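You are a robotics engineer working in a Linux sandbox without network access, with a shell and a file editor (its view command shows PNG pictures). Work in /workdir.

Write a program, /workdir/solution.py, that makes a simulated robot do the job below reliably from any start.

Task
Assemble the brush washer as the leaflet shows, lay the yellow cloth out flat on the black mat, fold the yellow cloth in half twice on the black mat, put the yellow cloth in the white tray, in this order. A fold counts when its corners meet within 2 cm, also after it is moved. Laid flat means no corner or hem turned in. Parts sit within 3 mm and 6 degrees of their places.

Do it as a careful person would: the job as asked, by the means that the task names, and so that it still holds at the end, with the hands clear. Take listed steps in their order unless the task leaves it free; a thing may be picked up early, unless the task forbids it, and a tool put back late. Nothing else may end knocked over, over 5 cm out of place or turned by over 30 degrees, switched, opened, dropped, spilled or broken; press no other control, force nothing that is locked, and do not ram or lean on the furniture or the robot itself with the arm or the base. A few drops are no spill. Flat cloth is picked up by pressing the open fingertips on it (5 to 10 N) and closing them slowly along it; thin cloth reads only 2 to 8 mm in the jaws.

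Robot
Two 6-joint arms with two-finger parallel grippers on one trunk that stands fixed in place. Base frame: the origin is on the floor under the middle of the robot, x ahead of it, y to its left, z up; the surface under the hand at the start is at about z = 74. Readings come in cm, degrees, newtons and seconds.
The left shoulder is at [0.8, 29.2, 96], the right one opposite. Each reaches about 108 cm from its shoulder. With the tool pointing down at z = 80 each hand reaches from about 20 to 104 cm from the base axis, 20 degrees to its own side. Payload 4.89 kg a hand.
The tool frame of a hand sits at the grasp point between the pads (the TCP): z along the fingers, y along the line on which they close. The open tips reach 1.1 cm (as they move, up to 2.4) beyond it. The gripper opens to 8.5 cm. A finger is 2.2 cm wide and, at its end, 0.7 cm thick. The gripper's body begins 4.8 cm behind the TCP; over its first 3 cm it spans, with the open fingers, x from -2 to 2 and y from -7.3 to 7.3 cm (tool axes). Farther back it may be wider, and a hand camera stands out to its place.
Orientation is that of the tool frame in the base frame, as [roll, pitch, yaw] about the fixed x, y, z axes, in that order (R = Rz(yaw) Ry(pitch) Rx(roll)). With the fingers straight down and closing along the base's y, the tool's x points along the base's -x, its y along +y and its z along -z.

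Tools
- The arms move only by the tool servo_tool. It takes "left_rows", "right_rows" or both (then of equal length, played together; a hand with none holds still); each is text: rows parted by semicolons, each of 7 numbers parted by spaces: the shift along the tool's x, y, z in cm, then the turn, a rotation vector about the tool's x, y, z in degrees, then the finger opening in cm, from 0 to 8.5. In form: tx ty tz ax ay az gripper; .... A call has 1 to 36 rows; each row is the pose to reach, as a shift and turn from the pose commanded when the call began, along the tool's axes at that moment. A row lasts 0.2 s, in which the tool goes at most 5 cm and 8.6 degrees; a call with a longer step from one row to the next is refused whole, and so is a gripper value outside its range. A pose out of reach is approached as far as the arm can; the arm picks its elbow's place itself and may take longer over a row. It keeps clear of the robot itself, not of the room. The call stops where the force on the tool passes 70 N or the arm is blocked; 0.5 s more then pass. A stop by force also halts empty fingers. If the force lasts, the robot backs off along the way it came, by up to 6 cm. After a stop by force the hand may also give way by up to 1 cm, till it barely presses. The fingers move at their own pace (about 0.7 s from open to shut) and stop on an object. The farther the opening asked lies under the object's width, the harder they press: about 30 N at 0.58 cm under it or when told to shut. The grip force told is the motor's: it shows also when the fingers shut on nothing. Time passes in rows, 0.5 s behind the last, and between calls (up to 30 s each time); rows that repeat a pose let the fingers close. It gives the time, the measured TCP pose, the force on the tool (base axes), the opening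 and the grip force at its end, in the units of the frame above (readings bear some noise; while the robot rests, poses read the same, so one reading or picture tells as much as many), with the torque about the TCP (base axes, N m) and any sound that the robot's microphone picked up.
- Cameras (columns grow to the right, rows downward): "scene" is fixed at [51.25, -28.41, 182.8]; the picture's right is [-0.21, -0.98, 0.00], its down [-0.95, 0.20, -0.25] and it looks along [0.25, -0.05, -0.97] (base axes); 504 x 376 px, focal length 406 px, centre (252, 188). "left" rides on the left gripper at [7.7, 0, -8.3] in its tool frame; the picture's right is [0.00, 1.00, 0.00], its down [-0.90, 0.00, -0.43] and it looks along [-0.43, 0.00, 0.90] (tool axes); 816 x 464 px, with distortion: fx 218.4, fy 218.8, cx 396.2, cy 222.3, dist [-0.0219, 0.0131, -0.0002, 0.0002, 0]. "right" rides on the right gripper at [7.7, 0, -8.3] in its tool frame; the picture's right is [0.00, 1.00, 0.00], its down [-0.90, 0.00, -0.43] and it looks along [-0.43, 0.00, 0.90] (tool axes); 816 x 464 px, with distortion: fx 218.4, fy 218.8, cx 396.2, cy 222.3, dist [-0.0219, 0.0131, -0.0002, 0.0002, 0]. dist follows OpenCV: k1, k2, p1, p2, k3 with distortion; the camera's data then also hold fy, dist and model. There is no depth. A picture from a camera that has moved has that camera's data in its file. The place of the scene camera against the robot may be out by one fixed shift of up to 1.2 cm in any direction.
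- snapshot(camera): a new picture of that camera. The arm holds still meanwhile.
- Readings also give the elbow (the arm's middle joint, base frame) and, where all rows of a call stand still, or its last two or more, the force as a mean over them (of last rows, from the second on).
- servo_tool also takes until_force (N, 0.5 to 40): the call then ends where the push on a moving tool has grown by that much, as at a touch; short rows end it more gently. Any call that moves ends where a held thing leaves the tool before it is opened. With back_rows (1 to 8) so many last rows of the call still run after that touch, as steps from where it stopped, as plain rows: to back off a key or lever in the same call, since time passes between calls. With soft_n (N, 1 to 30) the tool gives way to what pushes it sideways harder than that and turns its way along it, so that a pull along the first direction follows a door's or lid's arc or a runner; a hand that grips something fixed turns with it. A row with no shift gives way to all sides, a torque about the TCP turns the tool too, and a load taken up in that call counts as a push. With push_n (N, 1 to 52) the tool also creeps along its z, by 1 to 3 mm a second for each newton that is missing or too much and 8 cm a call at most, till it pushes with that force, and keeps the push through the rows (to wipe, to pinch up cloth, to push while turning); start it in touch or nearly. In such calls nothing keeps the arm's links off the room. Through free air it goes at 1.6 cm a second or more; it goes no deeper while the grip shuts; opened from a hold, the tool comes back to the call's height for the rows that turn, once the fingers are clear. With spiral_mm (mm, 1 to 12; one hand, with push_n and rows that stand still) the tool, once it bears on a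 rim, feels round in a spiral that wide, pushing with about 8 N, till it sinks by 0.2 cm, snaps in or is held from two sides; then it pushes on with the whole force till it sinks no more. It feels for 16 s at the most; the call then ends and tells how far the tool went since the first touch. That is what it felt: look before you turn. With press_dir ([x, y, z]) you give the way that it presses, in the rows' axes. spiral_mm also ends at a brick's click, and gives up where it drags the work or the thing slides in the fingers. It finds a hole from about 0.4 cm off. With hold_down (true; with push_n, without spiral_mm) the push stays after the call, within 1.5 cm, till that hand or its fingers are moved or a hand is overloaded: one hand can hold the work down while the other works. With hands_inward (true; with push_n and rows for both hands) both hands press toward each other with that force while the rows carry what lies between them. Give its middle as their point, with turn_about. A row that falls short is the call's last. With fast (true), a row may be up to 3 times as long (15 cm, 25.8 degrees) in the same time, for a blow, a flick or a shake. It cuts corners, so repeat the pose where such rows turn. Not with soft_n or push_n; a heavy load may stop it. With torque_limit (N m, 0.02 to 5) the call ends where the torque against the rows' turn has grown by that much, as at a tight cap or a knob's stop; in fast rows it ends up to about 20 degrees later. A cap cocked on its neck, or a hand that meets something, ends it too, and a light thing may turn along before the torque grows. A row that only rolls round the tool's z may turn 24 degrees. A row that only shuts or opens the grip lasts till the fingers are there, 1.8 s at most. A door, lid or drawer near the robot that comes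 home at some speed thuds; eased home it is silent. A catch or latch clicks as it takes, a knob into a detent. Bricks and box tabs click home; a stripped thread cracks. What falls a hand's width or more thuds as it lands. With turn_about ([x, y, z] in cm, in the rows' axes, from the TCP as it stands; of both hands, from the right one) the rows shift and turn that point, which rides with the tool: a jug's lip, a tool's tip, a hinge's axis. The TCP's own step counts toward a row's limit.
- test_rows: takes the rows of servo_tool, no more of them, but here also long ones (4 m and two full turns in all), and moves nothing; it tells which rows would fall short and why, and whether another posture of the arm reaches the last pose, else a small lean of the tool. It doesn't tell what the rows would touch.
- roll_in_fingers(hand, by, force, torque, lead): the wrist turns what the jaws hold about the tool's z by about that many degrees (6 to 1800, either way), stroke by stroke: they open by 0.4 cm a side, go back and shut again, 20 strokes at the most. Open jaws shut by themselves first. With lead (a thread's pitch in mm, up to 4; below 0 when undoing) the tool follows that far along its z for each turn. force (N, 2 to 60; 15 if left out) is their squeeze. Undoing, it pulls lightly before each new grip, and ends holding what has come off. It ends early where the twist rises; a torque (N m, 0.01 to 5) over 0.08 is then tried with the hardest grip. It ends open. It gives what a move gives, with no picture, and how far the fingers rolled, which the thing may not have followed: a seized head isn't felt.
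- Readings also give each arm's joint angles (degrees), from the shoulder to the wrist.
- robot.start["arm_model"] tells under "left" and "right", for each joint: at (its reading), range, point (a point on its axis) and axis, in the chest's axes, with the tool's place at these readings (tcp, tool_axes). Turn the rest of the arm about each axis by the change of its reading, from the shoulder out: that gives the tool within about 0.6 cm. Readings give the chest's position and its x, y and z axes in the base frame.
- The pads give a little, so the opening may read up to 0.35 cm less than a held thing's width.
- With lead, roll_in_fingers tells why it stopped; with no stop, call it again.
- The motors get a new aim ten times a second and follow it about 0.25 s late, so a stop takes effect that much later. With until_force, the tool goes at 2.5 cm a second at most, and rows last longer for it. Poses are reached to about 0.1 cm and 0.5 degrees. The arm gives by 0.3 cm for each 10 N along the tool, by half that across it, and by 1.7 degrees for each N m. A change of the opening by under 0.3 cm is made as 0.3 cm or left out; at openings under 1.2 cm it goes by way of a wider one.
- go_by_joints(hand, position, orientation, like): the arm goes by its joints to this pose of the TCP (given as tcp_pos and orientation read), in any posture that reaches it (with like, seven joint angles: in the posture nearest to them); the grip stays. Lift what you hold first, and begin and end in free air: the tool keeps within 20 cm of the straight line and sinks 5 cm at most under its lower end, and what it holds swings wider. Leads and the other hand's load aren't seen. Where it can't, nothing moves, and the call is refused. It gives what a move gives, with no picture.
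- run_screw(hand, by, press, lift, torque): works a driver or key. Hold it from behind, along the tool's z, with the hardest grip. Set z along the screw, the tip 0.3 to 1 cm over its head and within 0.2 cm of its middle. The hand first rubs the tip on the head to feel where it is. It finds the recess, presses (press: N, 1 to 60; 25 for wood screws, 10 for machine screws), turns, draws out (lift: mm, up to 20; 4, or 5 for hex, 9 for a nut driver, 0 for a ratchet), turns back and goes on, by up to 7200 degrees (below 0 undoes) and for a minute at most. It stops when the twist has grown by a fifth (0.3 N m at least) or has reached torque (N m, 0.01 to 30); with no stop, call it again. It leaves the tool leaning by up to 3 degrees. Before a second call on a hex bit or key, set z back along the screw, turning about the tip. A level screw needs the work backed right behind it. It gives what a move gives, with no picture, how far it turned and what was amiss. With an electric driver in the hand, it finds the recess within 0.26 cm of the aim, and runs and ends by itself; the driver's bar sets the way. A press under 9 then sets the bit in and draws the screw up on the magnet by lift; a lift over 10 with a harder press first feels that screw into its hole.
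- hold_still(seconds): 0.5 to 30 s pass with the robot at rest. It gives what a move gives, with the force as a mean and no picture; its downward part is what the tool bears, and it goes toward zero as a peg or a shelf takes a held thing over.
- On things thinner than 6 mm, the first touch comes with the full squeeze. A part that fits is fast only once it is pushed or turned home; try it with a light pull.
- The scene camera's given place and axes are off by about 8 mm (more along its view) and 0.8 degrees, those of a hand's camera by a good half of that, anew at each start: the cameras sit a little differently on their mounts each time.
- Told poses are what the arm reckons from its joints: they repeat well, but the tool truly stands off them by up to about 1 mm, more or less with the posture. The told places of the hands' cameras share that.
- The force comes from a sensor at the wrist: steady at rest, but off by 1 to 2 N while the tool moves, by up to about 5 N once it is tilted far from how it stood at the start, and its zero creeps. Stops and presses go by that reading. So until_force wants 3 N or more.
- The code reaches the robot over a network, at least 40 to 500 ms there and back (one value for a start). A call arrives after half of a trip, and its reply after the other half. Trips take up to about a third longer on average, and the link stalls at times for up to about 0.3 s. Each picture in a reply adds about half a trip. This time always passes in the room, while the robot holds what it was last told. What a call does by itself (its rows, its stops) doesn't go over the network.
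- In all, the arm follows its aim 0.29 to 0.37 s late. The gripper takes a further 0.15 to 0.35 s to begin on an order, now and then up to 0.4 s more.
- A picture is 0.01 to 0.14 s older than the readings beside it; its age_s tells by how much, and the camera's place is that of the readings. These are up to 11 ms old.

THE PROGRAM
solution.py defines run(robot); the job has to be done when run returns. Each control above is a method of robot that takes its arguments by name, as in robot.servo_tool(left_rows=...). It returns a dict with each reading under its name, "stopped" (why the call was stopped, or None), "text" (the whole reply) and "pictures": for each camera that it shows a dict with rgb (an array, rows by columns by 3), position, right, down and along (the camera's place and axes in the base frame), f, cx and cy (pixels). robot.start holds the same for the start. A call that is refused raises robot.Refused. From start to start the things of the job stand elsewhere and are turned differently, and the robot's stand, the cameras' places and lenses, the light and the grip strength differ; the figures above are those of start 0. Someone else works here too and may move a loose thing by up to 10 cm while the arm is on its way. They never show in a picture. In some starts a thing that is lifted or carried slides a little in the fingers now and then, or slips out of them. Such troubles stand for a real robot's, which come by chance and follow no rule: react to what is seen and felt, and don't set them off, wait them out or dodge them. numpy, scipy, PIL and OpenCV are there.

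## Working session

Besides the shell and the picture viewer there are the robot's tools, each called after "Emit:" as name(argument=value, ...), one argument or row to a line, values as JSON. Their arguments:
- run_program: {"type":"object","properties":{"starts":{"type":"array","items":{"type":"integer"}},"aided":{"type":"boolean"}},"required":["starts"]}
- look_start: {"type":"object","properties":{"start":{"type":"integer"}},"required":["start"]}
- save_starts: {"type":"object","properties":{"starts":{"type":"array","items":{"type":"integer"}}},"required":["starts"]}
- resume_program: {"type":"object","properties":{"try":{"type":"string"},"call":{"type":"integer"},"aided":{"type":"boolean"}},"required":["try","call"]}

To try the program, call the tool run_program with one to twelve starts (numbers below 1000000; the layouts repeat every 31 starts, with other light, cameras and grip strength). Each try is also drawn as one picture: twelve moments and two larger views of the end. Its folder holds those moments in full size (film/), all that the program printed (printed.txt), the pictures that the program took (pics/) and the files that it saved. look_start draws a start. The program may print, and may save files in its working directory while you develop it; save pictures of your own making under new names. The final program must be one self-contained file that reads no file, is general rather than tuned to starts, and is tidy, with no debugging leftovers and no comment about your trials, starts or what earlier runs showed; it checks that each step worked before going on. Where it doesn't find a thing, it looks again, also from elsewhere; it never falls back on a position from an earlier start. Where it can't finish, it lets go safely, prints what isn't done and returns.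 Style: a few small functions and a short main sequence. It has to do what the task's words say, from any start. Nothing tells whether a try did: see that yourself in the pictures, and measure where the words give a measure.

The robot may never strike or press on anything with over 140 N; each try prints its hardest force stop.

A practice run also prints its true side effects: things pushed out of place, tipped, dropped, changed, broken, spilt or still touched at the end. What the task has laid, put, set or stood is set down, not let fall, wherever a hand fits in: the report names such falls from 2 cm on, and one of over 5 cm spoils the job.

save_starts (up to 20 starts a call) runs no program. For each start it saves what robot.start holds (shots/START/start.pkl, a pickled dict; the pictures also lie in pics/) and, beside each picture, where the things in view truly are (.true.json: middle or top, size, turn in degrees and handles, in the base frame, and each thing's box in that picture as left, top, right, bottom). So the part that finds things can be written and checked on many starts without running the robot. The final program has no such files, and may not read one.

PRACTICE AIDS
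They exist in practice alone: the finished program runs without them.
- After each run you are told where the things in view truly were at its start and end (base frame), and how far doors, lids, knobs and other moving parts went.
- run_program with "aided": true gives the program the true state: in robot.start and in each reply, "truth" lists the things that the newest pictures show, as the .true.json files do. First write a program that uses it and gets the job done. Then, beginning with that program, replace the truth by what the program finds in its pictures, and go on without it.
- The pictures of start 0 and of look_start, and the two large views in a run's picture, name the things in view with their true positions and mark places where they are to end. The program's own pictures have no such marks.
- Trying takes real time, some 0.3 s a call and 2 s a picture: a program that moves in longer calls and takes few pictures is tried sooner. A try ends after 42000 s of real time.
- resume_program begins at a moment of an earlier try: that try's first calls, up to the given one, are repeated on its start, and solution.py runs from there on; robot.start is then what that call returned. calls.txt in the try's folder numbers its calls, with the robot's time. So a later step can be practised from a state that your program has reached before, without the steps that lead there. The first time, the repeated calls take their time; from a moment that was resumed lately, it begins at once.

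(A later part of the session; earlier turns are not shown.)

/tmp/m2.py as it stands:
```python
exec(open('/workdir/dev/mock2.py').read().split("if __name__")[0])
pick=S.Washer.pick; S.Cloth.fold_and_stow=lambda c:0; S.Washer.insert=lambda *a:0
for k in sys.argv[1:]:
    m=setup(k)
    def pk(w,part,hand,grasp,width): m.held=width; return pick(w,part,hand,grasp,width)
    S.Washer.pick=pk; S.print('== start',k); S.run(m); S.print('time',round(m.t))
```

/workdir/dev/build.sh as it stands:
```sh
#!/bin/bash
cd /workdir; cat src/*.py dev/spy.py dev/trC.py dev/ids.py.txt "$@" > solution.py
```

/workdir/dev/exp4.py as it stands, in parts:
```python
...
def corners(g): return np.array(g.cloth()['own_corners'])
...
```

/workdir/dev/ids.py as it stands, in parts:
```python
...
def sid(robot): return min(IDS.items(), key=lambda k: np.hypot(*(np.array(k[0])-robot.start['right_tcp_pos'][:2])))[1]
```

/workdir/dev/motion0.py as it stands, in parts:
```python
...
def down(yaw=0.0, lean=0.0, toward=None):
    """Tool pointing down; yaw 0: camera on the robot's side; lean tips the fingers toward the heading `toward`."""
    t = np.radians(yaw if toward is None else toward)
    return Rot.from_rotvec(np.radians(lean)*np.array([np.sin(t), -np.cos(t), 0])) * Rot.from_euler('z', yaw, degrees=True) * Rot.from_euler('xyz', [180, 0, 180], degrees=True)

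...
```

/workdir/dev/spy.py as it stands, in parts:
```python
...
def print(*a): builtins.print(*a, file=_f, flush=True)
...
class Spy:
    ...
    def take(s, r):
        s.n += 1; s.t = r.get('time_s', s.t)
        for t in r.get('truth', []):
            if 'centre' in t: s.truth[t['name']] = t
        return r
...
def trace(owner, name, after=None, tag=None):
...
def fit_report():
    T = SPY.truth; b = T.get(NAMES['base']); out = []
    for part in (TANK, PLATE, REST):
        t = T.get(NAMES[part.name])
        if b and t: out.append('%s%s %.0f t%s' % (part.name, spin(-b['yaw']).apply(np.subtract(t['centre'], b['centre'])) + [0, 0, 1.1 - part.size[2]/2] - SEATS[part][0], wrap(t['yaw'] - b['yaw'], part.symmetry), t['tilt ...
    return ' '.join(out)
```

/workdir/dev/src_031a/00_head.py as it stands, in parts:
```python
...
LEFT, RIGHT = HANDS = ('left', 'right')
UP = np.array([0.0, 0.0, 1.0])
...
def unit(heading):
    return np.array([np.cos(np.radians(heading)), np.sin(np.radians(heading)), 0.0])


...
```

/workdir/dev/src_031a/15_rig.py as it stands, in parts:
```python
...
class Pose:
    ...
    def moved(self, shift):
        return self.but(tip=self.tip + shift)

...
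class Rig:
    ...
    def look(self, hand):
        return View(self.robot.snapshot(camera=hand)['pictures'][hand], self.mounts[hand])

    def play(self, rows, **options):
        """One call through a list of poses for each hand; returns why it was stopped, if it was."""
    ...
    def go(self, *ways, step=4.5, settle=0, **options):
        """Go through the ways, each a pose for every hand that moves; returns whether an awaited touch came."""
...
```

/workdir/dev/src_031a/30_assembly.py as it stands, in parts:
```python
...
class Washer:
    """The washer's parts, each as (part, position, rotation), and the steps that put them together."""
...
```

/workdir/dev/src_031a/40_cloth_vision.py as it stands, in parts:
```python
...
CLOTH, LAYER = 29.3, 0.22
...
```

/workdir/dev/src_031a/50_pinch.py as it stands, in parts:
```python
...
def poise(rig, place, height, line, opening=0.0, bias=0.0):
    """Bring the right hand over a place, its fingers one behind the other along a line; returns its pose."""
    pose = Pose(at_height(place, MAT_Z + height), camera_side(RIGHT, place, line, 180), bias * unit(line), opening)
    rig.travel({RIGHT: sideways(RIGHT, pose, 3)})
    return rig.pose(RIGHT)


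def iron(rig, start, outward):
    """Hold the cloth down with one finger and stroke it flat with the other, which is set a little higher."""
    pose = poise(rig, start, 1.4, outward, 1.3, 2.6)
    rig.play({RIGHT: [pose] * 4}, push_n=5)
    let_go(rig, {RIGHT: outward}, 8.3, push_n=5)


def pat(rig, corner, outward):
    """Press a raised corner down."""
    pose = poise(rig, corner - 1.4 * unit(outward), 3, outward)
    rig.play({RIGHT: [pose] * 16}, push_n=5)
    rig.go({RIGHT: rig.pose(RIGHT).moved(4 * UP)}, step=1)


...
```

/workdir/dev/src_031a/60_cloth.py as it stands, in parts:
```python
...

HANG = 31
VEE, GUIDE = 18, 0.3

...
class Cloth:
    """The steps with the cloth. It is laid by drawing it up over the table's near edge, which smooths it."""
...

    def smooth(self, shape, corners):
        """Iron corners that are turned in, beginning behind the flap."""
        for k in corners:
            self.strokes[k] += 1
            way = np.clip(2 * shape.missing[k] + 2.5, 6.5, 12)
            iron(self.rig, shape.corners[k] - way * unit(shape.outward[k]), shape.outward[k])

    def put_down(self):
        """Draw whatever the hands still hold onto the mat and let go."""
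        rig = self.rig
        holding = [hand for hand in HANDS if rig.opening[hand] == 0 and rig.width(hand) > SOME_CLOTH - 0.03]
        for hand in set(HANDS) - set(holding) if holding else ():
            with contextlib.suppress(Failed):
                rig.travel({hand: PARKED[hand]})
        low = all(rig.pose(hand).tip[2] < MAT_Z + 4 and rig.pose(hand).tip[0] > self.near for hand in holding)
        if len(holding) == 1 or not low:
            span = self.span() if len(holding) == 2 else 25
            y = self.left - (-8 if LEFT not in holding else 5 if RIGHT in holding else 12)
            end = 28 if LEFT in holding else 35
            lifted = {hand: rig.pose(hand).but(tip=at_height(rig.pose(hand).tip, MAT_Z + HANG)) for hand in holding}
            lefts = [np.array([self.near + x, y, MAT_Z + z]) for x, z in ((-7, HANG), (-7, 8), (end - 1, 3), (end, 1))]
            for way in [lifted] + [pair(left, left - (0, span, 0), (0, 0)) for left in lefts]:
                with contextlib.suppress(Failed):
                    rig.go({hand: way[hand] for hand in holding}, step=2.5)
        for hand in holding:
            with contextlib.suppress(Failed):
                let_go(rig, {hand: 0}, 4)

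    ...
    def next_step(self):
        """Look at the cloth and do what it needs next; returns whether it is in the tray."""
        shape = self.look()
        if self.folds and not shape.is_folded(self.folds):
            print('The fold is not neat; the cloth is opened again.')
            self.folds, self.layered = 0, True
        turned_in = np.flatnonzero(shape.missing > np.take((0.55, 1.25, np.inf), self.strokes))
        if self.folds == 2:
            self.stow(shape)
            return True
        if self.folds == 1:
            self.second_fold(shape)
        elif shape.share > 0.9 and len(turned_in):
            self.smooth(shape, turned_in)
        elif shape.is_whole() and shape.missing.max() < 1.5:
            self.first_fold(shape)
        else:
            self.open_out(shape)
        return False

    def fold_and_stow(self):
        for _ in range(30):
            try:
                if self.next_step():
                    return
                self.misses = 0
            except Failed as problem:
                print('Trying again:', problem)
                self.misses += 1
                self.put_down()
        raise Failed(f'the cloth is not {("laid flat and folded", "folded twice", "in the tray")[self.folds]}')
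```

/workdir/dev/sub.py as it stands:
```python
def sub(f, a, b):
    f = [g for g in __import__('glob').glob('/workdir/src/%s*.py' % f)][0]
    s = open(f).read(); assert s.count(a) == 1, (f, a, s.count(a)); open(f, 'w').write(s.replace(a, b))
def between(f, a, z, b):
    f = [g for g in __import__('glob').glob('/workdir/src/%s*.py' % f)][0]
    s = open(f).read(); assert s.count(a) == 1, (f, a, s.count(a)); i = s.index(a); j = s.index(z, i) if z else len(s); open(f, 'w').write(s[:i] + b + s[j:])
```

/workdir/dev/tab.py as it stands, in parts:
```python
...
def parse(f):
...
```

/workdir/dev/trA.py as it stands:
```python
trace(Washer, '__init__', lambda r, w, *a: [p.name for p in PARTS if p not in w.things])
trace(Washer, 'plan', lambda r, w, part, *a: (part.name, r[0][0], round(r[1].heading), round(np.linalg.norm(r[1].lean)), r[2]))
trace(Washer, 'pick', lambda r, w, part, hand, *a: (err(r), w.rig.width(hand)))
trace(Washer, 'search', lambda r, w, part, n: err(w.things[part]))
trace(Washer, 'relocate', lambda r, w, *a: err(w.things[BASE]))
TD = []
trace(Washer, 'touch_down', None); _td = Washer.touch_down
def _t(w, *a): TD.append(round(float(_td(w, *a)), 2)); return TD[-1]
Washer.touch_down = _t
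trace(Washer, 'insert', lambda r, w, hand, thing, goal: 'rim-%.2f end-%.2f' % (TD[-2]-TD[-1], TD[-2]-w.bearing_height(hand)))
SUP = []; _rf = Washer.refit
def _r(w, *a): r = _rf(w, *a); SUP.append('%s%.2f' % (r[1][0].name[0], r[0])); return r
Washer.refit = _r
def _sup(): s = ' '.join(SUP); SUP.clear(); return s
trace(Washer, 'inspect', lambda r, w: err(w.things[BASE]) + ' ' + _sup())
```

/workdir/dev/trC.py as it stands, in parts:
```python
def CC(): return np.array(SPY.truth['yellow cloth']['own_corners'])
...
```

View /workdir/viz/a.png

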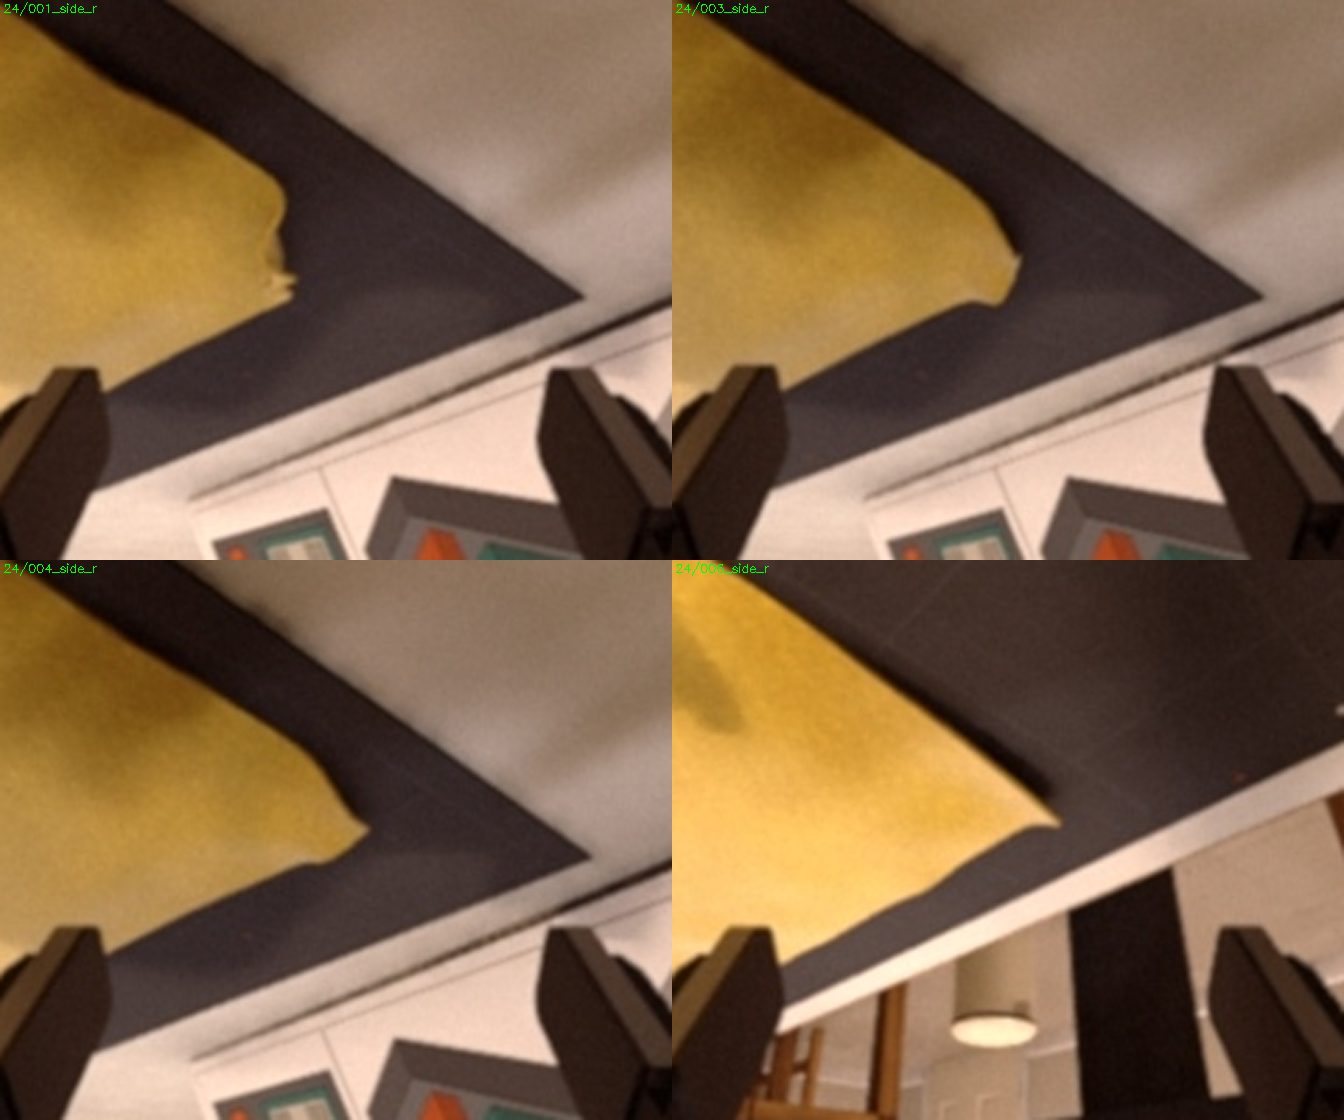

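```bash
cd /workdir; cat > /tmp/e.py <<'E'
exec(open('dev/sub.py').read())
sub('50','''def pat(rig''','''def unroll(rig, corner, outward):
    """Flatten a corner that is bent down: press on the bend, and draw it inward while the mat holds the tip."""
    out = unit(outward)
    pose = poise(rig, corner - 1.3 * out, 2.4, outward)
    rig.go({RIGHT: pose.moved(-0.8 * UP)}, {RIGHT: pose.moved(-2 * UP - 1.2 * out)}, step=0.2)
    rig.play({RIGHT: [rig.pose(RIGHT).moved(max(way, 0) * out) for way in np.linspace(-1, 1, 9)]}, push_n=5)
    rig.go({RIGHT: rig.pose(RIGHT).moved(4 * UP)}, step=1)


def pat(rig''')
between('60','    def smooth(','    def put_down(','''    def smooth(self, shape, corners):
        """Iron corners that are turned in, beginning behind the flap; a tip that stays short is bent down."""
        for k in corners:
            if self.strokes[k] and shape.missing[k] < TIP:
                unroll(self.rig, shape.corners[k], shape.outward[k])
            else:
                way = np.clip(2 * shape.missing[k] + 2.5, 6.5, 12)
                iron(self.rig, shape.corners[k] - way * unit(shape.outward[k]), shape.outward[k])
            self.strokes[k] += 1

''')
sub('60','HANG = 31\n','HANG, TIP = 31, 1.35\n')
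sub('60','''np.flatnonzero(shape.missing > np.take((0.55, 1.25, np.inf), self.strokes))''','''np.flatnonzero((shape.missing > 0.55) & (self.strokes < 2 + (shape.missing < TIP)))''')
sub('60','for _ in range(30):','for _ in range(40):')
E
python3 /tmp/e.py
cat > dev/expJ.py <<'E'
_hem_of = hem_of
def hem_of(view, point, axis):
    e, s = _hem_of(view, point, axis); builtins.print('(%.1f/%.1f)' % (s, CLOTH - np.ptp(CC()[:, 1])), end='', file=_f); return e, s
def pat2(rig, shape, inset, force, drift):
    out = unit(shape.outward[3]); pose = poise(rig, shape.tips[3] - inset * out, 3, shape.outward[3])
    rig.play({RIGHT: [pose] * 16 + [pose.moved(w * out) for w in np.linspace(0, drift, 6)]}, push_n=force)
    rig.go({RIGHT: rig.pose(RIGHT).moved(4 * UP)}, step=1); print('PAT', inset, force, drift)
_next = Cloth.next_step
def next_step(c):
    if not hasattr(c, 't0'): c.t0 = SPY.t
    if SPY.t > c.t0 + 620: print('CAPPED'); return True
    r = _next(c)
    if r:
        place = CC().mean(0) + (-10, -2, 0); shape = c.look(place)
        for a in ORDER: pat2(c.rig, shape, *a); shape = c.look(place)
    return r
Cloth.next_step = next_step
trace(None, 'unroll', lambda *a: '', 'unroll')
trace(Washer, 'stand_up', lambda r, w, part: '')
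_assemble = Washer.assemble
def assemble(w):
    try: _assemble(w)
    except Failed as e: print('ASSEMBLY FAILED', e)
    except Exception: print('CRASH', traceback.format_exc()[-600:])
    try: print('t%.0f FIT' % SPY.t, fit_report())
    except Exception: pass
Washer.assemble = assemble
_fe = fit_edges
def fit_edges(part, views, p, r, span, others=()):
    out = _fe(part, views, p, r, span, others)
    if span == 0.15 and SPY.tag == 'inspect': SUP.append('seat-%s%.2f' % (part.name[0], out[1]))
    return out
_run = run
def run(robot):
    global SPY, ORDER; SPY = Spy(robot)
    ORDER = [[(1.4, 16, 0), (2.2, 5, 1.0)], [(2.2, 5, 1.0), (1.4, 16, 0)], [(0.9, 10, 0), (3.0, 8, 2.0)]][sid(robot) % 3]
    try: _run(SPY)
    except Exception: print('CRASH', traceback.format_exc()[-600:])
E
dev/build.sh dev/trA.py dev/expJ.py; rm -f /tmp/mock/log.txt; timeout 500 python3 /tmp/m2.py 11 12 15 26; grep -v "plan\|pick\|trace" /tmp/mock/log.txt | cut -c1-150 | head -40; PK=3 python3 dev/mock3.py 11 12; grep '==\|!!\|Trying\|CRASH\|PAT' /tmp/mock/log.txt | cut -c1-150
```

```text
== start 11
#11 t43 __init__ []
#22 t72 inspect base[-0.9  3.3  0. ] 4.0 t0 b0.90 b0.90 b0.90
#31 t94 inspect base[-0.9  3.3  0. ] 4.0 t0 t0.90 b0.90 b0.90
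#40 t115 inspect base[-0.9  3.3  0. ] 4.0 t0 p0.90 b0.90 b0.90
#49 t138 inspect base[-0.9  3.3  0. ] 4.0 t0 r0.90 b0.90 b0.90
t138 FIT tank[-7.15 19.01 -1.  ] 33 t0 plate[-7.61  8.45 -1.3 ] 88 t0 rest[ 2.97  8.86 -1.05] -54 t0
time 142
== start 12
#11 t43 __init__ []
#22 t75 inspect base[-25.9   5.8   0. ] 4.0 t0 b0.90 b0.90 b0.90
#31 t102 inspect base[-25.9   5.8   0. ] 4.0 t0 t0.90 b0.90 b0.90
#40 t125 inspect base[-25.9   5.8   0. ] 4.0 t0 p0.90 b0.90 b0.90
#49 t150 inspect base[-25.9   5.8   0. ] 4.0 t0 r0.90 b0.90 b0.90
t150 FIT tank[-8.47 -7.32 -0.9 ] 24 t2 plate[-12.44  10.83  -1.3 ] 30 t0 rest[-27.89   7.57  -1.05] 26 t0
time 153
== start 15
#11 t43 __init__ []
#22 t70 inspect base[-0.4  7.5  0. ] -22.0 t0 b0.90 b0.90 b0.90
#31 t94 inspect base[-0.4  7.5  0. ] -22.0 t0 t0.90 b0.90 b0.90
#40 t119 inspect base[-0.4  7.5  0. ] -22.0 t0 p0.90 b0.90 b0.90
#49 t139 inspect base[-0.4  7.5  0. ] -22.0 t0 r0.90 b0.90 b0.90
t139 FIT tank[-11.89   9.39  -1.  ] 31 t0 plate[-20.92  10.01  -1.3 ] 86 t0 rest[-17.48  -9.92  -1.05] 50 t0
time 143
== start 26
#11 t43 __init__ []
#22 t74 inspect base[-4.1  3.8  0. ] 20.0 t0 b0.90 b0.90 b0.90
#31 t100 inspect base[-4.1  3.8  0. ] 20.0 t0 t0.90 b0.90 b0.90
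#40 t123 inspect base[-4.1  3.8  0. ] 20.0 t0 p0.90 b0.90 b0.90
#49 t148 inspect base[-4.1  3.8  0. ] 20.0 t0 r0.90 b0.90 b0.90
t148 FIT tank[18.87 11.33 -0.9 ] -18 t3 plate[11.08  6.69 -1.3 ] 81 t0 rest[-2.61 22.84 -1.05] -56 t0
time 151
== start 11
PAT 0.9 10 0
PAT 3.0 8 2.0
== start 12
PAT 1.4 16 0
PAT 2.2 5 1.0
```

```bash
cd /workdir && wc -l solution.py src/*.py && tail -60 solution.py && python3 -c "import ast;ast.parse(open('solution.py').read())"
```

```text
  1572 solution.py
    46 src/00_head.py
   136 src/10_view.py
   169 src/15_rig.py
   174 src/20_parts_vision.py
   304 src/30_assembly.py
    80 src/40_cloth_vision.py
   213 src/50_pinch.py
   282 src/60_cloth.py
    12 src/90_main.py
  2988 total
    if c.span() < 18: snap(c.rig, [LEFT], 'ridge'); print('#%d ridge w%.2f slack %.1f' % (SPY.n, c.rig.width(LEFT), CLOTH - np.ptp(CC()[:, 1])))
    return _fold(c, *a)
Cloth.fold = fold
trace(Cloth, 'second_fold', None, 'f2')
IDS = {(55.55, -46.67): 0, (54.51, -36.67): 1, (50.33, -39.41): 2, (47.46, -45.64): 3, (56.71, -42.7): 4, (50.77, -34.02): 5, (55.85, -49.9): 6, (51.98, -31.47): 7, (46.14, -41.3): 8, (45.78, -39.68): 9, (56.0, -43.11): 10, (51.79, -47.34): 11, (51.53, -35.71): 12, (60.54, -41.65): 13, (45.21, -40.57): 14, (54.87, -40.4): 15, (54.32, -34.05): 16, (54.67, -48.61): 17, (60.04, -39.74): 18, (59.01, -53.14): 19, (49.53, -37.92): 20, (67.39, -44.08): 21, (46.09, -39.29): 22, (62.82, -40.17): 23, (65.5, -46.33): 24, (48.57, -41.22): 25, (63.52, -48.58): 26, (49.42, -46.97): 27, (55.46, -54.61): 28, (46.75, -38.52): 29, (54.51, -39.17): 30}
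def sid(robot): return min(IDS.items(), key=lambda k: np.hypot(*(np.array(k[0])-robot.start['right_tcp_pos'][:2])))[1]
STARTS = [2, 3, 4, 6, 10, 13, 14, 20, 21, 24, 25, 30]
trace(Washer, '__init__', lambda r, w, *a: [p.name for p in PARTS if p not in w.things])
trace(Washer, 'plan', lambda r, w, part, *a: (part.name, r[0][0], round(r[1].heading), round(np.linalg.norm(r[1].lean)), r[2]))
trace(Washer, 'pick', lambda r, w, part, hand, *a: (err(r), w.rig.width(hand)))
trace(Washer, 'search', lambda r, w, part, n: err(w.things[part]))
trace(Washer, 'relocate', lambda r, w, *a: err(w.things[BASE]))
TD = []
trace(Washer, 'touch_down', None); _td = Washer.touch_down
def _t(w, *a): TD.append(round(float(_td(w, *a)), 2)); return TD[-1]
Washer.touch_down = _t
trace(Washer, 'insert', lambda r, w, hand, thing, goal: 'rim-%.2f end-%.2f' % (TD[-2]-TD[-1], TD[-2]-w.bearing_height(hand)))
SUP = []; _rf = Washer.refit
def _r(w, *a): r = _rf(w, *a); SUP.append('%s%.2f' % (r[1][0].name[0], r[0])); return r
Washer.refit = _r
def _sup(): s = ' '.join(SUP); SUP.clear(); return s
trace(Washer, 'inspect', lambda r, w: err(w.things[BASE]) + ' ' + _sup())
_hem_of = hem_of
def hem_of(view, point, axis):
    e, s = _hem_of(view, point, axis); builtins.print('(%.1f/%.1f)' % (s, CLOTH - np.ptp(CC()[:, 1])), end='', file=_f); return e, s
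def pat2(rig, shape, inset, force, drift):
    out = unit(shape.outward[3]); pose = poise(rig, shape.tips[3] - inset * out, 3, shape.outward[3])
    rig.play({RIGHT: [pose] * 16 + [pose.moved(w * out) for w in np.linspace(0, drift, 6)]}, push_n=force)
    rig.go({RIGHT: rig.pose(RIGHT).moved(4 * UP)}, step=1); print('PAT', inset, force, drift)
_next = Cloth.next_step
def next_step(c):
    if not hasattr(c, 't0'): c.t0 = SPY.t
    if SPY.t > c.t0 + 620: print('CAPPED'); return True
    r = _next(c)
    if r:
        place = CC().mean(0) + (-10, -2, 0); shape = c.look(place)
        for a in ORDER: pat2(c.rig, shape, *a); shape = c.look(place)
    return r
Cloth.next_step = next_step
trace(None, 'unroll', lambda *a: '', 'unroll')
trace(Washer, 'stand_up', lambda r, w, part: '')
_assemble = Washer.assemble
def assemble(w):
    try: _assemble(w)
    except Failed as e: print('ASSEMBLY FAILED', e)
    except Exception: print('CRASH', traceback.format_exc()[-600:])
    try: print('t%.0f FIT' % SPY.t, fit_report())
    except Exception: pass
Washer.assemble = assemble
_fe = fit_edges
def fit_edges(part, views, p, r, span, others=()):
    out = _fe(part, views, p, r, span, others)
    if span == 0.15 and SPY.tag == 'inspect': SUP.append('seat-%s%.2f' % (part.name[0], out[1]))
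    return out
_run = run
def run(robot):
    global SPY, ORDER; SPY = Spy(robot)
    ORDER = [[(1.4, 16, 0), (2.2, 5, 1.0)], [(2.2, 5, 1.0), (1.4, 16, 0)], [(0.9, 10, 0), (3.0, 8, 2.0)]][sid(robot) % 3]
    try: _run(SPY)
    except Exception: print('CRASH', traceback.format_exc()[-600:])
```

Emit:
run_program(
  starts=[42,43,46,47,48,49,57,58,59,60,39,54],
  aided=true,
)

```text
start 42: the program ran to its end; ended at 952 s after 404 calls; force stops 0; side effects: none; picture: runs/032_start42/film.png
truly, at the start (base frame, cm): brush washer base middle [71.7, 1.0, 75.1], turned -94.0 degrees; rinsing tank middle [91.3, 8.8, 76.2], turned 119.0 degrees; scrubbing plate middle [80.8, 10.0, 76.9], turned 174.0 degrees; notched brush rest middle [80.1, -5.9, 76.0], turned -148.0 degrees; yellow cloth middle [77.8, -28.5, 76.3], its own corners [[80.4, -24.8, 74.5], [82.6, -31.8, 74.3], [67.5, -32.2, 74.3], [71.9, -15.2, 74.3]], 32% lying open; black mat top [78.8, -32.7, 74.2], turned -90.0 degrees; white tray top [84.1, -69.5, 74.4], turned -81.0 degrees
truly, at the end (base frame, cm): brush washer base middle [70.9, 4.3, 75.1], turned -91.0 degrees; rinsing tank middle [71.0, 6.3, 77.2], turned 89.0 degrees; scrubbing plate middle [71.0, 6.2, 78.3], turned 89.0 degrees; notched brush rest middle [70.9, 1.0, 77.2], turned -91.0 degrees; yellow cloth middle [68.7, -22.0, 74.6], its own corners [[63.2, -14.2, 74.4], [62.9, -14.7, 75.2], [62.5, -14.7, 75.0], [62.3, -14.6, 74.3]], 26% lying open; black mat top [78.8, -32.7, 74.2], turned -90.0 degrees; white tray top [84.1, -69.5, 74.4], turned -81.0 degrees; white tray middle [84.1, -69.5, 75.0], turned -81.0 degrees
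truly, parts that move: top black chest of drawers black drawer slides from 0 (shut) to 343 (open) mm: 0 at the start, 0 to 0 on the way, 0 at the end

start 43: the program ran to its end; ended at 933 s after 408 calls; force stops 0; side effects: none; picture: runs/032_start43/film.png
truly, at the start (base frame, cm): brush washer base middle [93.7, 2.5, 75.1], turned 41.0 degrees; rinsing tank middle [90.6, -9.9, 76.3], turned 65.0 degrees; scrubbing plate middle [75.7, 1.2, 76.9], turned -109.0 degrees; notched brush rest middle [70.2, -7.9, 76.0], turned -113.0 degrees; yellow cloth middle [82.4, -30.2, 75.9], its own corners [[82.5, -29.1, 74.3], [88.1, -33.1, 74.3], [73.4, -36.7, 74.3], [71.9, -20.5, 74.4]], 27% lying open; black mat top [78.8, -32.7, 74.2], turned -90.0 degrees; white tray top [80.5, -69.0, 74.4], turned -95.0 degrees; white tray middle [80.5, -69.0, 75.0], turned -95.0 degrees
truly, at the end (base frame, cm): brush washer base middle [67.7, 8.1, 75.1], turned 44.0 degrees; rinsing tank middle [66.3, 6.7, 77.2], turned 44.0 degrees; scrubbing plate middle [66.4, 6.6, 78.3], turned -136.0 degrees; notched brush rest middle [70.1, 10.3, 77.2], turned -135.0 degrees; yellow cloth middle [68.9, -22.1, 74.6], its own corners [[63.0, -15.0, 74.7], [62.7, -14.5, 74.9], [63.2, -14.3, 74.9], [64.0, -14.3, 74.3]], 27% lying open; black mat top [78.8, -32.7, 74.2], turned -90.0 degrees; white tray top [80.5, -69.0, 74.4], turned -95.0 degrees; white tray middle [80.5, -69.0, 75.0], turned -95.0 degrees

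start 46: the program ran to its end; ended at 836 s after 404 calls; force stops 0; side effects: none; picture: runs/032_start46/film.png
truly, at the start (base frame, cm): brush washer base middle [71.2, -3.2, 75.1], turned -158.0 degrees; rinsing tank middle [87.6, -6.7, 76.2], turned 53.0 degrees; scrubbing plate middle [96.2, -3.9, 76.9], turned 108.0 degrees; notched brush rest middle [80.6, 11.3, 76.0], turned 72.0 degrees; yellow cloth middle [79.9, -38.4, 76.0], its own corners [[80.4, -34.5, 75.2], [85.0, -40.1, 74.3], [70.7, -45.0, 74.6], [70.4, -26.4, 74.4]], 34% lying open; black mat top [78.8, -32.7, 74.2], turned -90.0 degrees; white tray top [73.0, -70.0, 74.4], turned -83.0 degrees
truly, at the end (base frame, cm): brush washer base middle [71.1, 4.3, 75.1], turned -180.0 degrees; rinsing tank middle [73.1, 4.3, 77.2], turned 90.0 degrees; scrubbing plate middle [73.2, 4.3, 78.3], turned -180.0 degrees; notched brush rest middle [67.8, 4.2, 77.2], turned 1.0 degrees; yellow cloth middle [69.3, -22.2, 74.6], its own corners [[64.2, -14.1, 74.9], [62.3, -16.5, 74.4], [63.0, -15.4, 74.3], [64.8, -14.2, 74.3]], 27% lying open; black mat top [78.8, -32.7, 74.2], turned -90.0 degrees; white tray top [73.0, -70.0, 74.4], turned -83.0 degrees; white tray middle [73.0, -70.0, 75.0], turned -83.0 degrees
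truly, parts that move: top black chest of drawers black drawer slides from 0 (shut) to 343 (open) mm: 0 at the start, 0 to 0 on the way, 0 at the end

start 47: the program ran to its end; ended at 832 s after 384 calls; force stops 0; side effects: none; picture: runs/032_start47/film.png
truly, at the start (base frame, cm): brush washer base middle [78.3, 1.9, 75.1], turned -96.0 degrees; rinsing tank middle [90.4, 0.1, 76.2], turned 101.0 degrees; scrubbing plate middle [92.3, 12.0, 76.9], turned 172.0 degrees; notched brush rest middle [69.5, -7.5, 76.0], turned 37.0 degrees; yellow cloth middle [83.5, -35.6, 76.0], its own corners [[82.1, -34.3, 74.3], [89.7, -36.2, 74.3], [79.5, -46.4, 74.3], [69.9, -29.4, 74.4]], 35% lying open; black mat top [78.8, -32.7, 74.2], turned -90.0 degrees; white tray top [76.5, -68.2, 74.4], turned -82.0 degrees
truly, at the end (base frame, cm): brush washer base middle [70.7, 4.4, 75.1], turned -91.0 degrees; rinsing tank middle [70.7, 6.3, 77.2], turned 89.0 degrees; scrubbing plate middle [70.7, 6.2, 78.3], turned 89.0 degrees; notched brush rest middle [70.7, 1.1, 77.2], turned 89.0 degrees; yellow cloth middle [69.3, -22.1, 74.5], its own corners [[63.9, -14.2, 74.3], [63.9, -14.6, 75.9], [63.3, -14.8, 74.8], [63.4, -14.5, 74.3]], 26% lying open; black mat top [78.8, -32.7, 74.2], turned -90.0 degrees; white tray top [76.5, -68.2, 74.4], turned -82.0 degrees; white tray middle [76.5, -68.2, 75.0], turned -82.0 degrees
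truly, parts that move: top black chest of drawers black drawer slides from 0 (shut) to 343 (open) mm: 0 at the start, 0 to 0 on the way, 0 at the end; second black chest of drawers black drawer slides from 0 (shut) to 343 (open) mm: 0 at the start, 0 to 0 on the way, 0 at the end

start 48: the program ran to its end; ended at 1059 s after 450 calls; force stops 0; side effects: none; picture: runs/032_start48/film.png
truly, at the start (base frame, cm): brush washer base middle [77.7, -3.8, 75.1], turned -87.0 degrees; rinsing tank middle [89.8, -2.6, 76.2], turned -85.0 degrees; scrubbing plate middle [72.8, 8.2, 76.9], turned 179.0 degrees; notched brush rest middle [91.9, 11.5, 76.0], turned -137.0 degrees; yellow cloth middle [83.2, -34.5, 75.8], its own corners [[83.7, -32.1, 74.3], [88.2, -37.1, 74.3], [75.8, -43.5, 74.3], [73.1, -24.1, 74.3]], 29% lying open; black mat top [78.8, -32.7, 74.2], turned -90.0 degrees; white tray top [70.8, -70.3, 74.4], turned -83.0 degrees; white tray middle [70.8, -70.3, 75.0], turned -83.0 degrees
truly, at the end (base frame, cm): brush washer base middle [64.7, 3.3, 75.1], turned -90.0 degrees; rinsing tank middle [64.7, 5.2, 77.2], turned -90.0 degrees; scrubbing plate middle [64.7, 5.2, 78.3], turned 90.0 degrees; notched brush rest middle [64.8, -0.1, 77.2], turned -90.0 degrees; yellow cloth middle [68.8, -21.9, 74.6], its own corners [[63.2, -14.2, 74.5], [63.1, -14.7, 76.1], [62.8, -14.6, 75.1], [62.6, -14.8, 74.3]], 26% lying open; black mat top [78.8, -32.7, 74.2], turned -90.0 degrees; white tray top [70.8, -70.3, 74.4], turned -83.0 degrees; white tray middle [70.8, -70.3, 75.0], turned -83.0 degrees
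truly, parts that move: top black chest of drawers black drawer slides from 0 (shut) to 343 (open) mm: 0 at the start, 0 to 0 on the way, 0 at the end; second black chest of drawers black drawer slides from 0 (shut) to 343 (open) mm: 0 at the start, 0 to 0 on the way, 0 at the end

start 49: the program ran to its end; ended at 925 s after 380 calls; force stops 0; side effects: none; picture: runs/032_start49/film.png
truly, at the start (base frame, cm): brush washer base middle [86.1, 6.9, 75.1], turned -153.0 degrees; rinsing tank middle [71.7, -4.5, 76.2], turned -163.0 degrees; scrubbing plate middle [87.7, -6.8, 76.9], turned -150.0 degrees; notched brush rest middle [81.2, -3.9, 76.0], turned 16.0 degrees; yellow cloth middle [75.2, -36.1, 76.0], its own corners [[77.8, -33.7, 74.3], [81.9, -40.2, 74.3], [66.1, -41.5, 74.3], [67.8, -24.1, 74.4]], 26% lying open; black mat top [78.8, -32.7, 74.2], turned -90.0 degrees; white tray top [81.7, -67.8, 74.4], turned -87.0 degrees
truly, at the end (base frame, cm): brush washer base middle [70.7, 8.2, 75.1], turned -136.0 degrees; rinsing tank middle [72.2, 9.5, 77.2], turned -136.0 degrees; scrubbing plate middle [72.2, 9.5, 78.3], turned -136.0 degrees; notched brush rest middle [68.4, 5.8, 77.2], turned 44.0 degrees; yellow cloth middle [69.0, -21.9, 74.6], its own corners [[63.0, -14.3, 75.1], [63.0, -14.4, 74.7], [63.8, -14.2, 74.3], [63.8, -14.0, 75.2]], 26% lying open; black mat top [78.8, -32.7, 74.2], turned -90.0 degrees; white tray top [81.7, -67.8, 74.4], turned -87.0 degrees; white tray middle [81.7, -67.8, 75.0], turned -87.0 degrees
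truly, parts that move: top black chest of drawers black drawer slides from 0 (shut) to 343 (open) mm: 0 at the start, 0 to 0 on the way, 0 at the end

start 57: the program ran to its end; ended at 874 s after 334 calls; force stops 0; side effects: none; picture: runs/032_start57/film.png
truly, at the start (base frame, cm): brush washer base middle [74.9, 0.5, 75.1], turned -65.0 degrees; rinsing tank middle [92.3, -10.0, 76.3], turned -173.0 degrees; scrubbing plate middle [84.8, -4.9, 76.9], turned -164.0 degrees; notched brush rest middle [95.9, 9.5, 76.0], turned -121.0 degrees; yellow cloth middle [78.2, -33.0, 75.4], its own corners [[80.2, -32.4, 74.3], [83.8, -38.4, 74.3], [68.1, -38.5, 74.3], [73.8, -18.7, 74.4]], 32% lying open; black mat top [78.8, -32.7, 74.2], turned -90.0 degrees; white tray top [73.2, -69.8, 74.4], turned -88.0 degrees; white tray middle [73.2, -69.8, 75.0], turned -88.0 degrees
truly, at the end (base frame, cm): brush washer base middle [70.9, 4.3, 75.1], turned -44.0 degrees; rinsing tank middle [69.5, 5.8, 77.2], turned -134.0 degrees; scrubbing plate middle [69.5, 5.9, 78.3], turned 136.0 degrees; notched brush rest middle [73.3, 2.0, 77.2], turned -44.0 degrees; yellow cloth middle [69.3, -22.4, 74.6], its own corners [[62.9, -15.0, 74.7], [63.4, -15.7, 74.8], [63.9, -16.0, 75.3], [64.4, -14.6, 74.3]], 27% lying open; black mat top [78.8, -32.7, 74.2], turned -90.0 degrees; white tray top [73.2, -69.8, 74.4], turned -88.0 degrees; white tray middle [73.2, -69.8, 75.0], turned -88.0 degrees
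truly, parts that move: top black chest of drawers black drawer slides from 0 (shut) to 343 (open) mm: 0 at the start, 0 to 0 on the way, 0 at the end; second black chest of drawers black drawer slides from 0 (shut) to 343 (open) mm: 0 at the start, 0 to 0 on the way, 0 at the end

start 58: the program ran to its end; ended at 1044 s after 449 calls; force stops 0; side effects: none; picture: runs/032_start58/film.png
truly, at the start (base frame, cm): brush washer base middle [76.8, -4.4, 75.1], turned -87.0 degrees; rinsing tank middle [86.1, 11.3, 76.2], turned 82.0 degrees; scrubbing plate middle [68.0, -4.2, 76.9], turned -58.0 degrees; notched brush rest middle [87.5, -2.8, 76.0], turned -26.0 degrees; yellow cloth middle [76.8, -29.0, 75.7], its own corners [[79.0, -26.6, 74.5], [82.0, -33.7, 74.3], [65.8, -34.6, 74.5], [70.4, -15.7, 74.3]], 33% lying open; black mat top [78.8, -32.7, 74.2], turned -90.0 degrees; white tray top [82.9, -68.5, 74.4], turned -87.0 degrees; white tray middle [82.9, -68.5, 75.0], turned -87.0 degrees
truly, at the end (base frame, cm): brush washer base middle [71.0, 8.5, 75.1], turned -91.0 degrees; rinsing tank middle [71.0, 10.6, 77.2], turned 89.0 degrees; scrubbing plate middle [70.9, 10.6, 78.3], turned -91.0 degrees; notched brush rest middle [70.9, 5.2, 77.2], turned 89.0 degrees; yellow cloth middle [69.0, -22.2, 74.6], its own corners [[62.9, -14.6, 74.5], [63.3, -14.5, 74.3], [63.5, -14.7, 75.5], [63.1, -15.0, 75.2]], 27% lying open; black mat top [78.8, -32.7, 74.2], turned -90.0 degrees; white tray top [82.9, -68.5, 74.4], turned -87.0 degrees; white tray middle [82.9, -68.5, 75.0], turned -87.0 degrees
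truly, parts that move: top black chest of drawers black drawer slides from 0 (shut) to 343 (open) mm: 0 at the start, 0 to 0 on the way, 0 at the end; second black chest of drawers black drawer slides from 0 (shut) to 343 (open) mm: 0 at the start, 0 to 0 on the way, 0 at the end

start 59: the program ran to its end; ended at 868 s after 355 calls; force stops 0; side effects: none; picture: runs/032_start59/film.png
truly, at the start (base frame, cm): brush washer base middle [77.1, -8.4, 75.2], turned -106.0 degrees; rinsing tank middle [67.3, 9.5, 76.2], turned -83.0 degrees; scrubbing plate middle [83.7, 4.1, 76.9], turned 8.0 degrees; notched brush rest middle [60.2, -1.6, 76.0], turned -125.0 degrees; yellow cloth middle [78.9, -39.8, 75.8], its own corners [[79.7, -36.4, 74.3], [84.6, -42.3, 74.3], [69.9, -47.0, 74.3], [69.5, -28.8, 74.4]], 32% lying open; black mat top [78.8, -32.7, 74.2], turned -90.0 degrees; white tray top [78.5, -68.9, 74.4], turned -103.0 degrees
truly, at the end (base frame, cm): brush washer base middle [71.1, 0.2, 75.1], turned -135.0 degrees; rinsing tank middle [72.5, 1.6, 77.2], turned -46.0 degrees; scrubbing plate middle [72.5, 1.6, 78.3], turned 44.0 degrees; notched brush rest middle [68.7, -2.1, 77.2], turned -135.0 degrees; yellow cloth middle [70.1, -22.2, 74.6], its own corners [[64.1, -15.1, 74.3], [64.0, -15.2, 76.3], [63.0, -15.2, 74.3], [63.2, -15.9, 74.3]], 26% lying open; black mat top [78.8, -32.7, 74.2], turned -90.0 degrees; white tray top [78.5, -68.9, 74.4], turned -103.0 degrees; white tray middle [78.5, -68.9, 75.0], turned -103.0 degrees

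start 60: the program ran to its end; ended at 920 s after 378 calls; force stops 0; side effects: none; picture: runs/032_start60/film.png
truly, at the start (base frame, cm): brush washer base middle [85.2, 6.4, 75.1], turned -83.0 degrees; rinsing tank middle [75.5, -0.8, 76.2], turned 15.0 degrees; scrubbing plate middle [95.8, -10.1, 77.0], turned -36.0 degrees; notched brush rest middle [85.1, -7.0, 76.0], turned -80.0 degrees; yellow cloth middle [82.8, -34.9, 76.0], its own corners [[82.6, -28.9, 74.3], [88.8, -35.4, 74.3], [79.3, -45.4, 74.3], [69.1, -31.7, 74.4]], 31% lying open; black mat top [78.8, -32.7, 74.2], turned -90.0 degrees; white tray top [83.7, -69.9, 74.4], turned -93.0 degrees; white tray middle [83.7, -69.9, 75.0], turned -93.0 degrees
truly, at the end (base frame, cm): brush washer base middle [64.9, 4.3, 75.1], turned -90.0 degrees; rinsing tank middle [64.9, 6.3, 77.2], turned 0.0 degrees; scrubbing plate middle [64.9, 6.4, 78.3], turned -90.0 degrees; notched brush rest middle [64.9, 1.0, 77.2], turned -90.0 degrees; yellow cloth middle [69.0, -22.3, 74.6], its own corners [[63.3, -15.0, 74.4], [63.1, -15.0, 76.0], [62.8, -15.1, 74.8], [62.7, -15.3, 74.3]], 26% lying open; black mat top [78.8, -32.7, 74.2], turned -90.0 degrees; white tray top [83.7, -69.9, 74.4], turned -93.0 degrees; white tray middle [83.7, -69.9, 75.0], turned -93.0 degrees
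truly, parts that move: top black chest of drawers black drawer slides from 0 (shut) to 343 (open) mm: 0 at the start, 0 to 0 on the way, 0 at the end

start 39: the program ran to its end; ended at 832 s after 399 calls; force stops 0; side effects: none; picture: runs/032_start39/film.png
truly, at the start (base frame, cm): brush washer base middle [90.7, 7.4, 75.1], turned 47.0 degrees; rinsing tank middle [84.6, -5.4, 76.2], turned 118.0 degrees; scrubbing plate middle [71.2, 8.2, 76.9], turned 12.0 degrees; notched brush rest middle [71.6, -7.3, 76.0], turned 98.0 degrees; yellow cloth middle [82.7, -35.0, 75.7], its own corners [[83.9, -32.4, 74.7], [89.0, -37.9, 74.3], [74.2, -42.3, 74.3], [73.3, -24.5, 74.4]], 30% lying open; black mat top [78.8, -32.7, 74.2], turned -90.0 degrees; white tray top [78.9, -67.7, 74.4], turned -88.0 degrees; white tray middle [78.9, -67.7, 75.0], turned -88.0 degrees
truly, at the end (base frame, cm): brush washer base middle [83.9, 6.6, 75.1], turned 47.0 degrees; rinsing tank middle [82.5, 5.1, 77.2], turned 137.0 degrees; scrubbing plate middle [82.5, 5.1, 78.3], turned 47.0 degrees; notched brush rest middle [86.2, 9.0, 77.2], turned 47.0 degrees; yellow cloth middle [69.5, -22.3, 74.6], its own corners [[63.8, -14.6, 74.3], [64.1, -14.6, 75.9], [63.5, -14.9, 75.2], [63.5, -15.0, 74.4]], 26% lying open; black mat top [78.8, -32.7, 74.2], turned -90.0 degrees; white tray top [78.9, -67.7, 74.4], turned -88.0 degrees; white tray middle [78.9, -67.7, 75.0], turned -88.0 degrees
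truly, parts that move: top black chest of drawers black drawer slides from 0 (shut) to 343 (open) mm: 0 at the start, 0 to 0 on the way, 0 at the end

start 54: the program ran to its end; ended at 847 s after 395 calls; force stops 0; side effects: none; picture: runs/032_start54/film.png
truly, at the start (base frame, cm): brush washer base middle [77.3, -3.0, 75.1], turned 18.0 degrees; rinsing tank middle [78.6, 9.8, 76.2], turned 110.0 degrees; scrubbing plate middle [89.2, 8.3, 76.9], turned -94.0 degrees; notched brush rest middle [64.7, -6.9, 76.0], turned 98.0 degrees; yellow cloth middle [82.9, -27.7, 75.9], its own corners [[82.3, -25.3, 74.3], [88.4, -30.2, 74.3], [74.7, -35.3, 74.3], [71.7, -17.9, 74.4]], 34% lying open; black mat top [83.8, -32.7, 74.2], turned -90.0 degrees; white tray top [83.3, -69.1, 74.4], turned -75.0 degrees
truly, at the end (base frame, cm): brush washer base middle [69.9, 3.7, 75.1], turned -45.0 degrees; rinsing tank middle [68.5, 5.1, 77.2], turned 135.0 degrees; scrubbing plate middle [68.5, 5.1, 78.3], turned -45.0 degrees; notched brush rest middle [72.2, 1.4, 77.2], turned 136.0 degrees; yellow cloth middle [73.9, -21.8, 74.6], its own corners [[67.6, -14.5, 74.4], [68.9, -14.1, 74.3], [67.4, -14.5, 75.6], [67.5, -14.6, 75.0]], 26% lying open; black mat top [83.8, -32.7, 74.2], turned -90.0 degrees; white tray top [83.3, -69.1, 74.4], turned -75.0 degrees; white tray middle [83.3, -69.1, 75.0], turned -75.0 degrees
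truly, parts that move: top black chest of drawers black drawer slides from 0 (shut) to 343 (open) mm: 0 at the start, 0 to 0 on the way, 0 at the end
```

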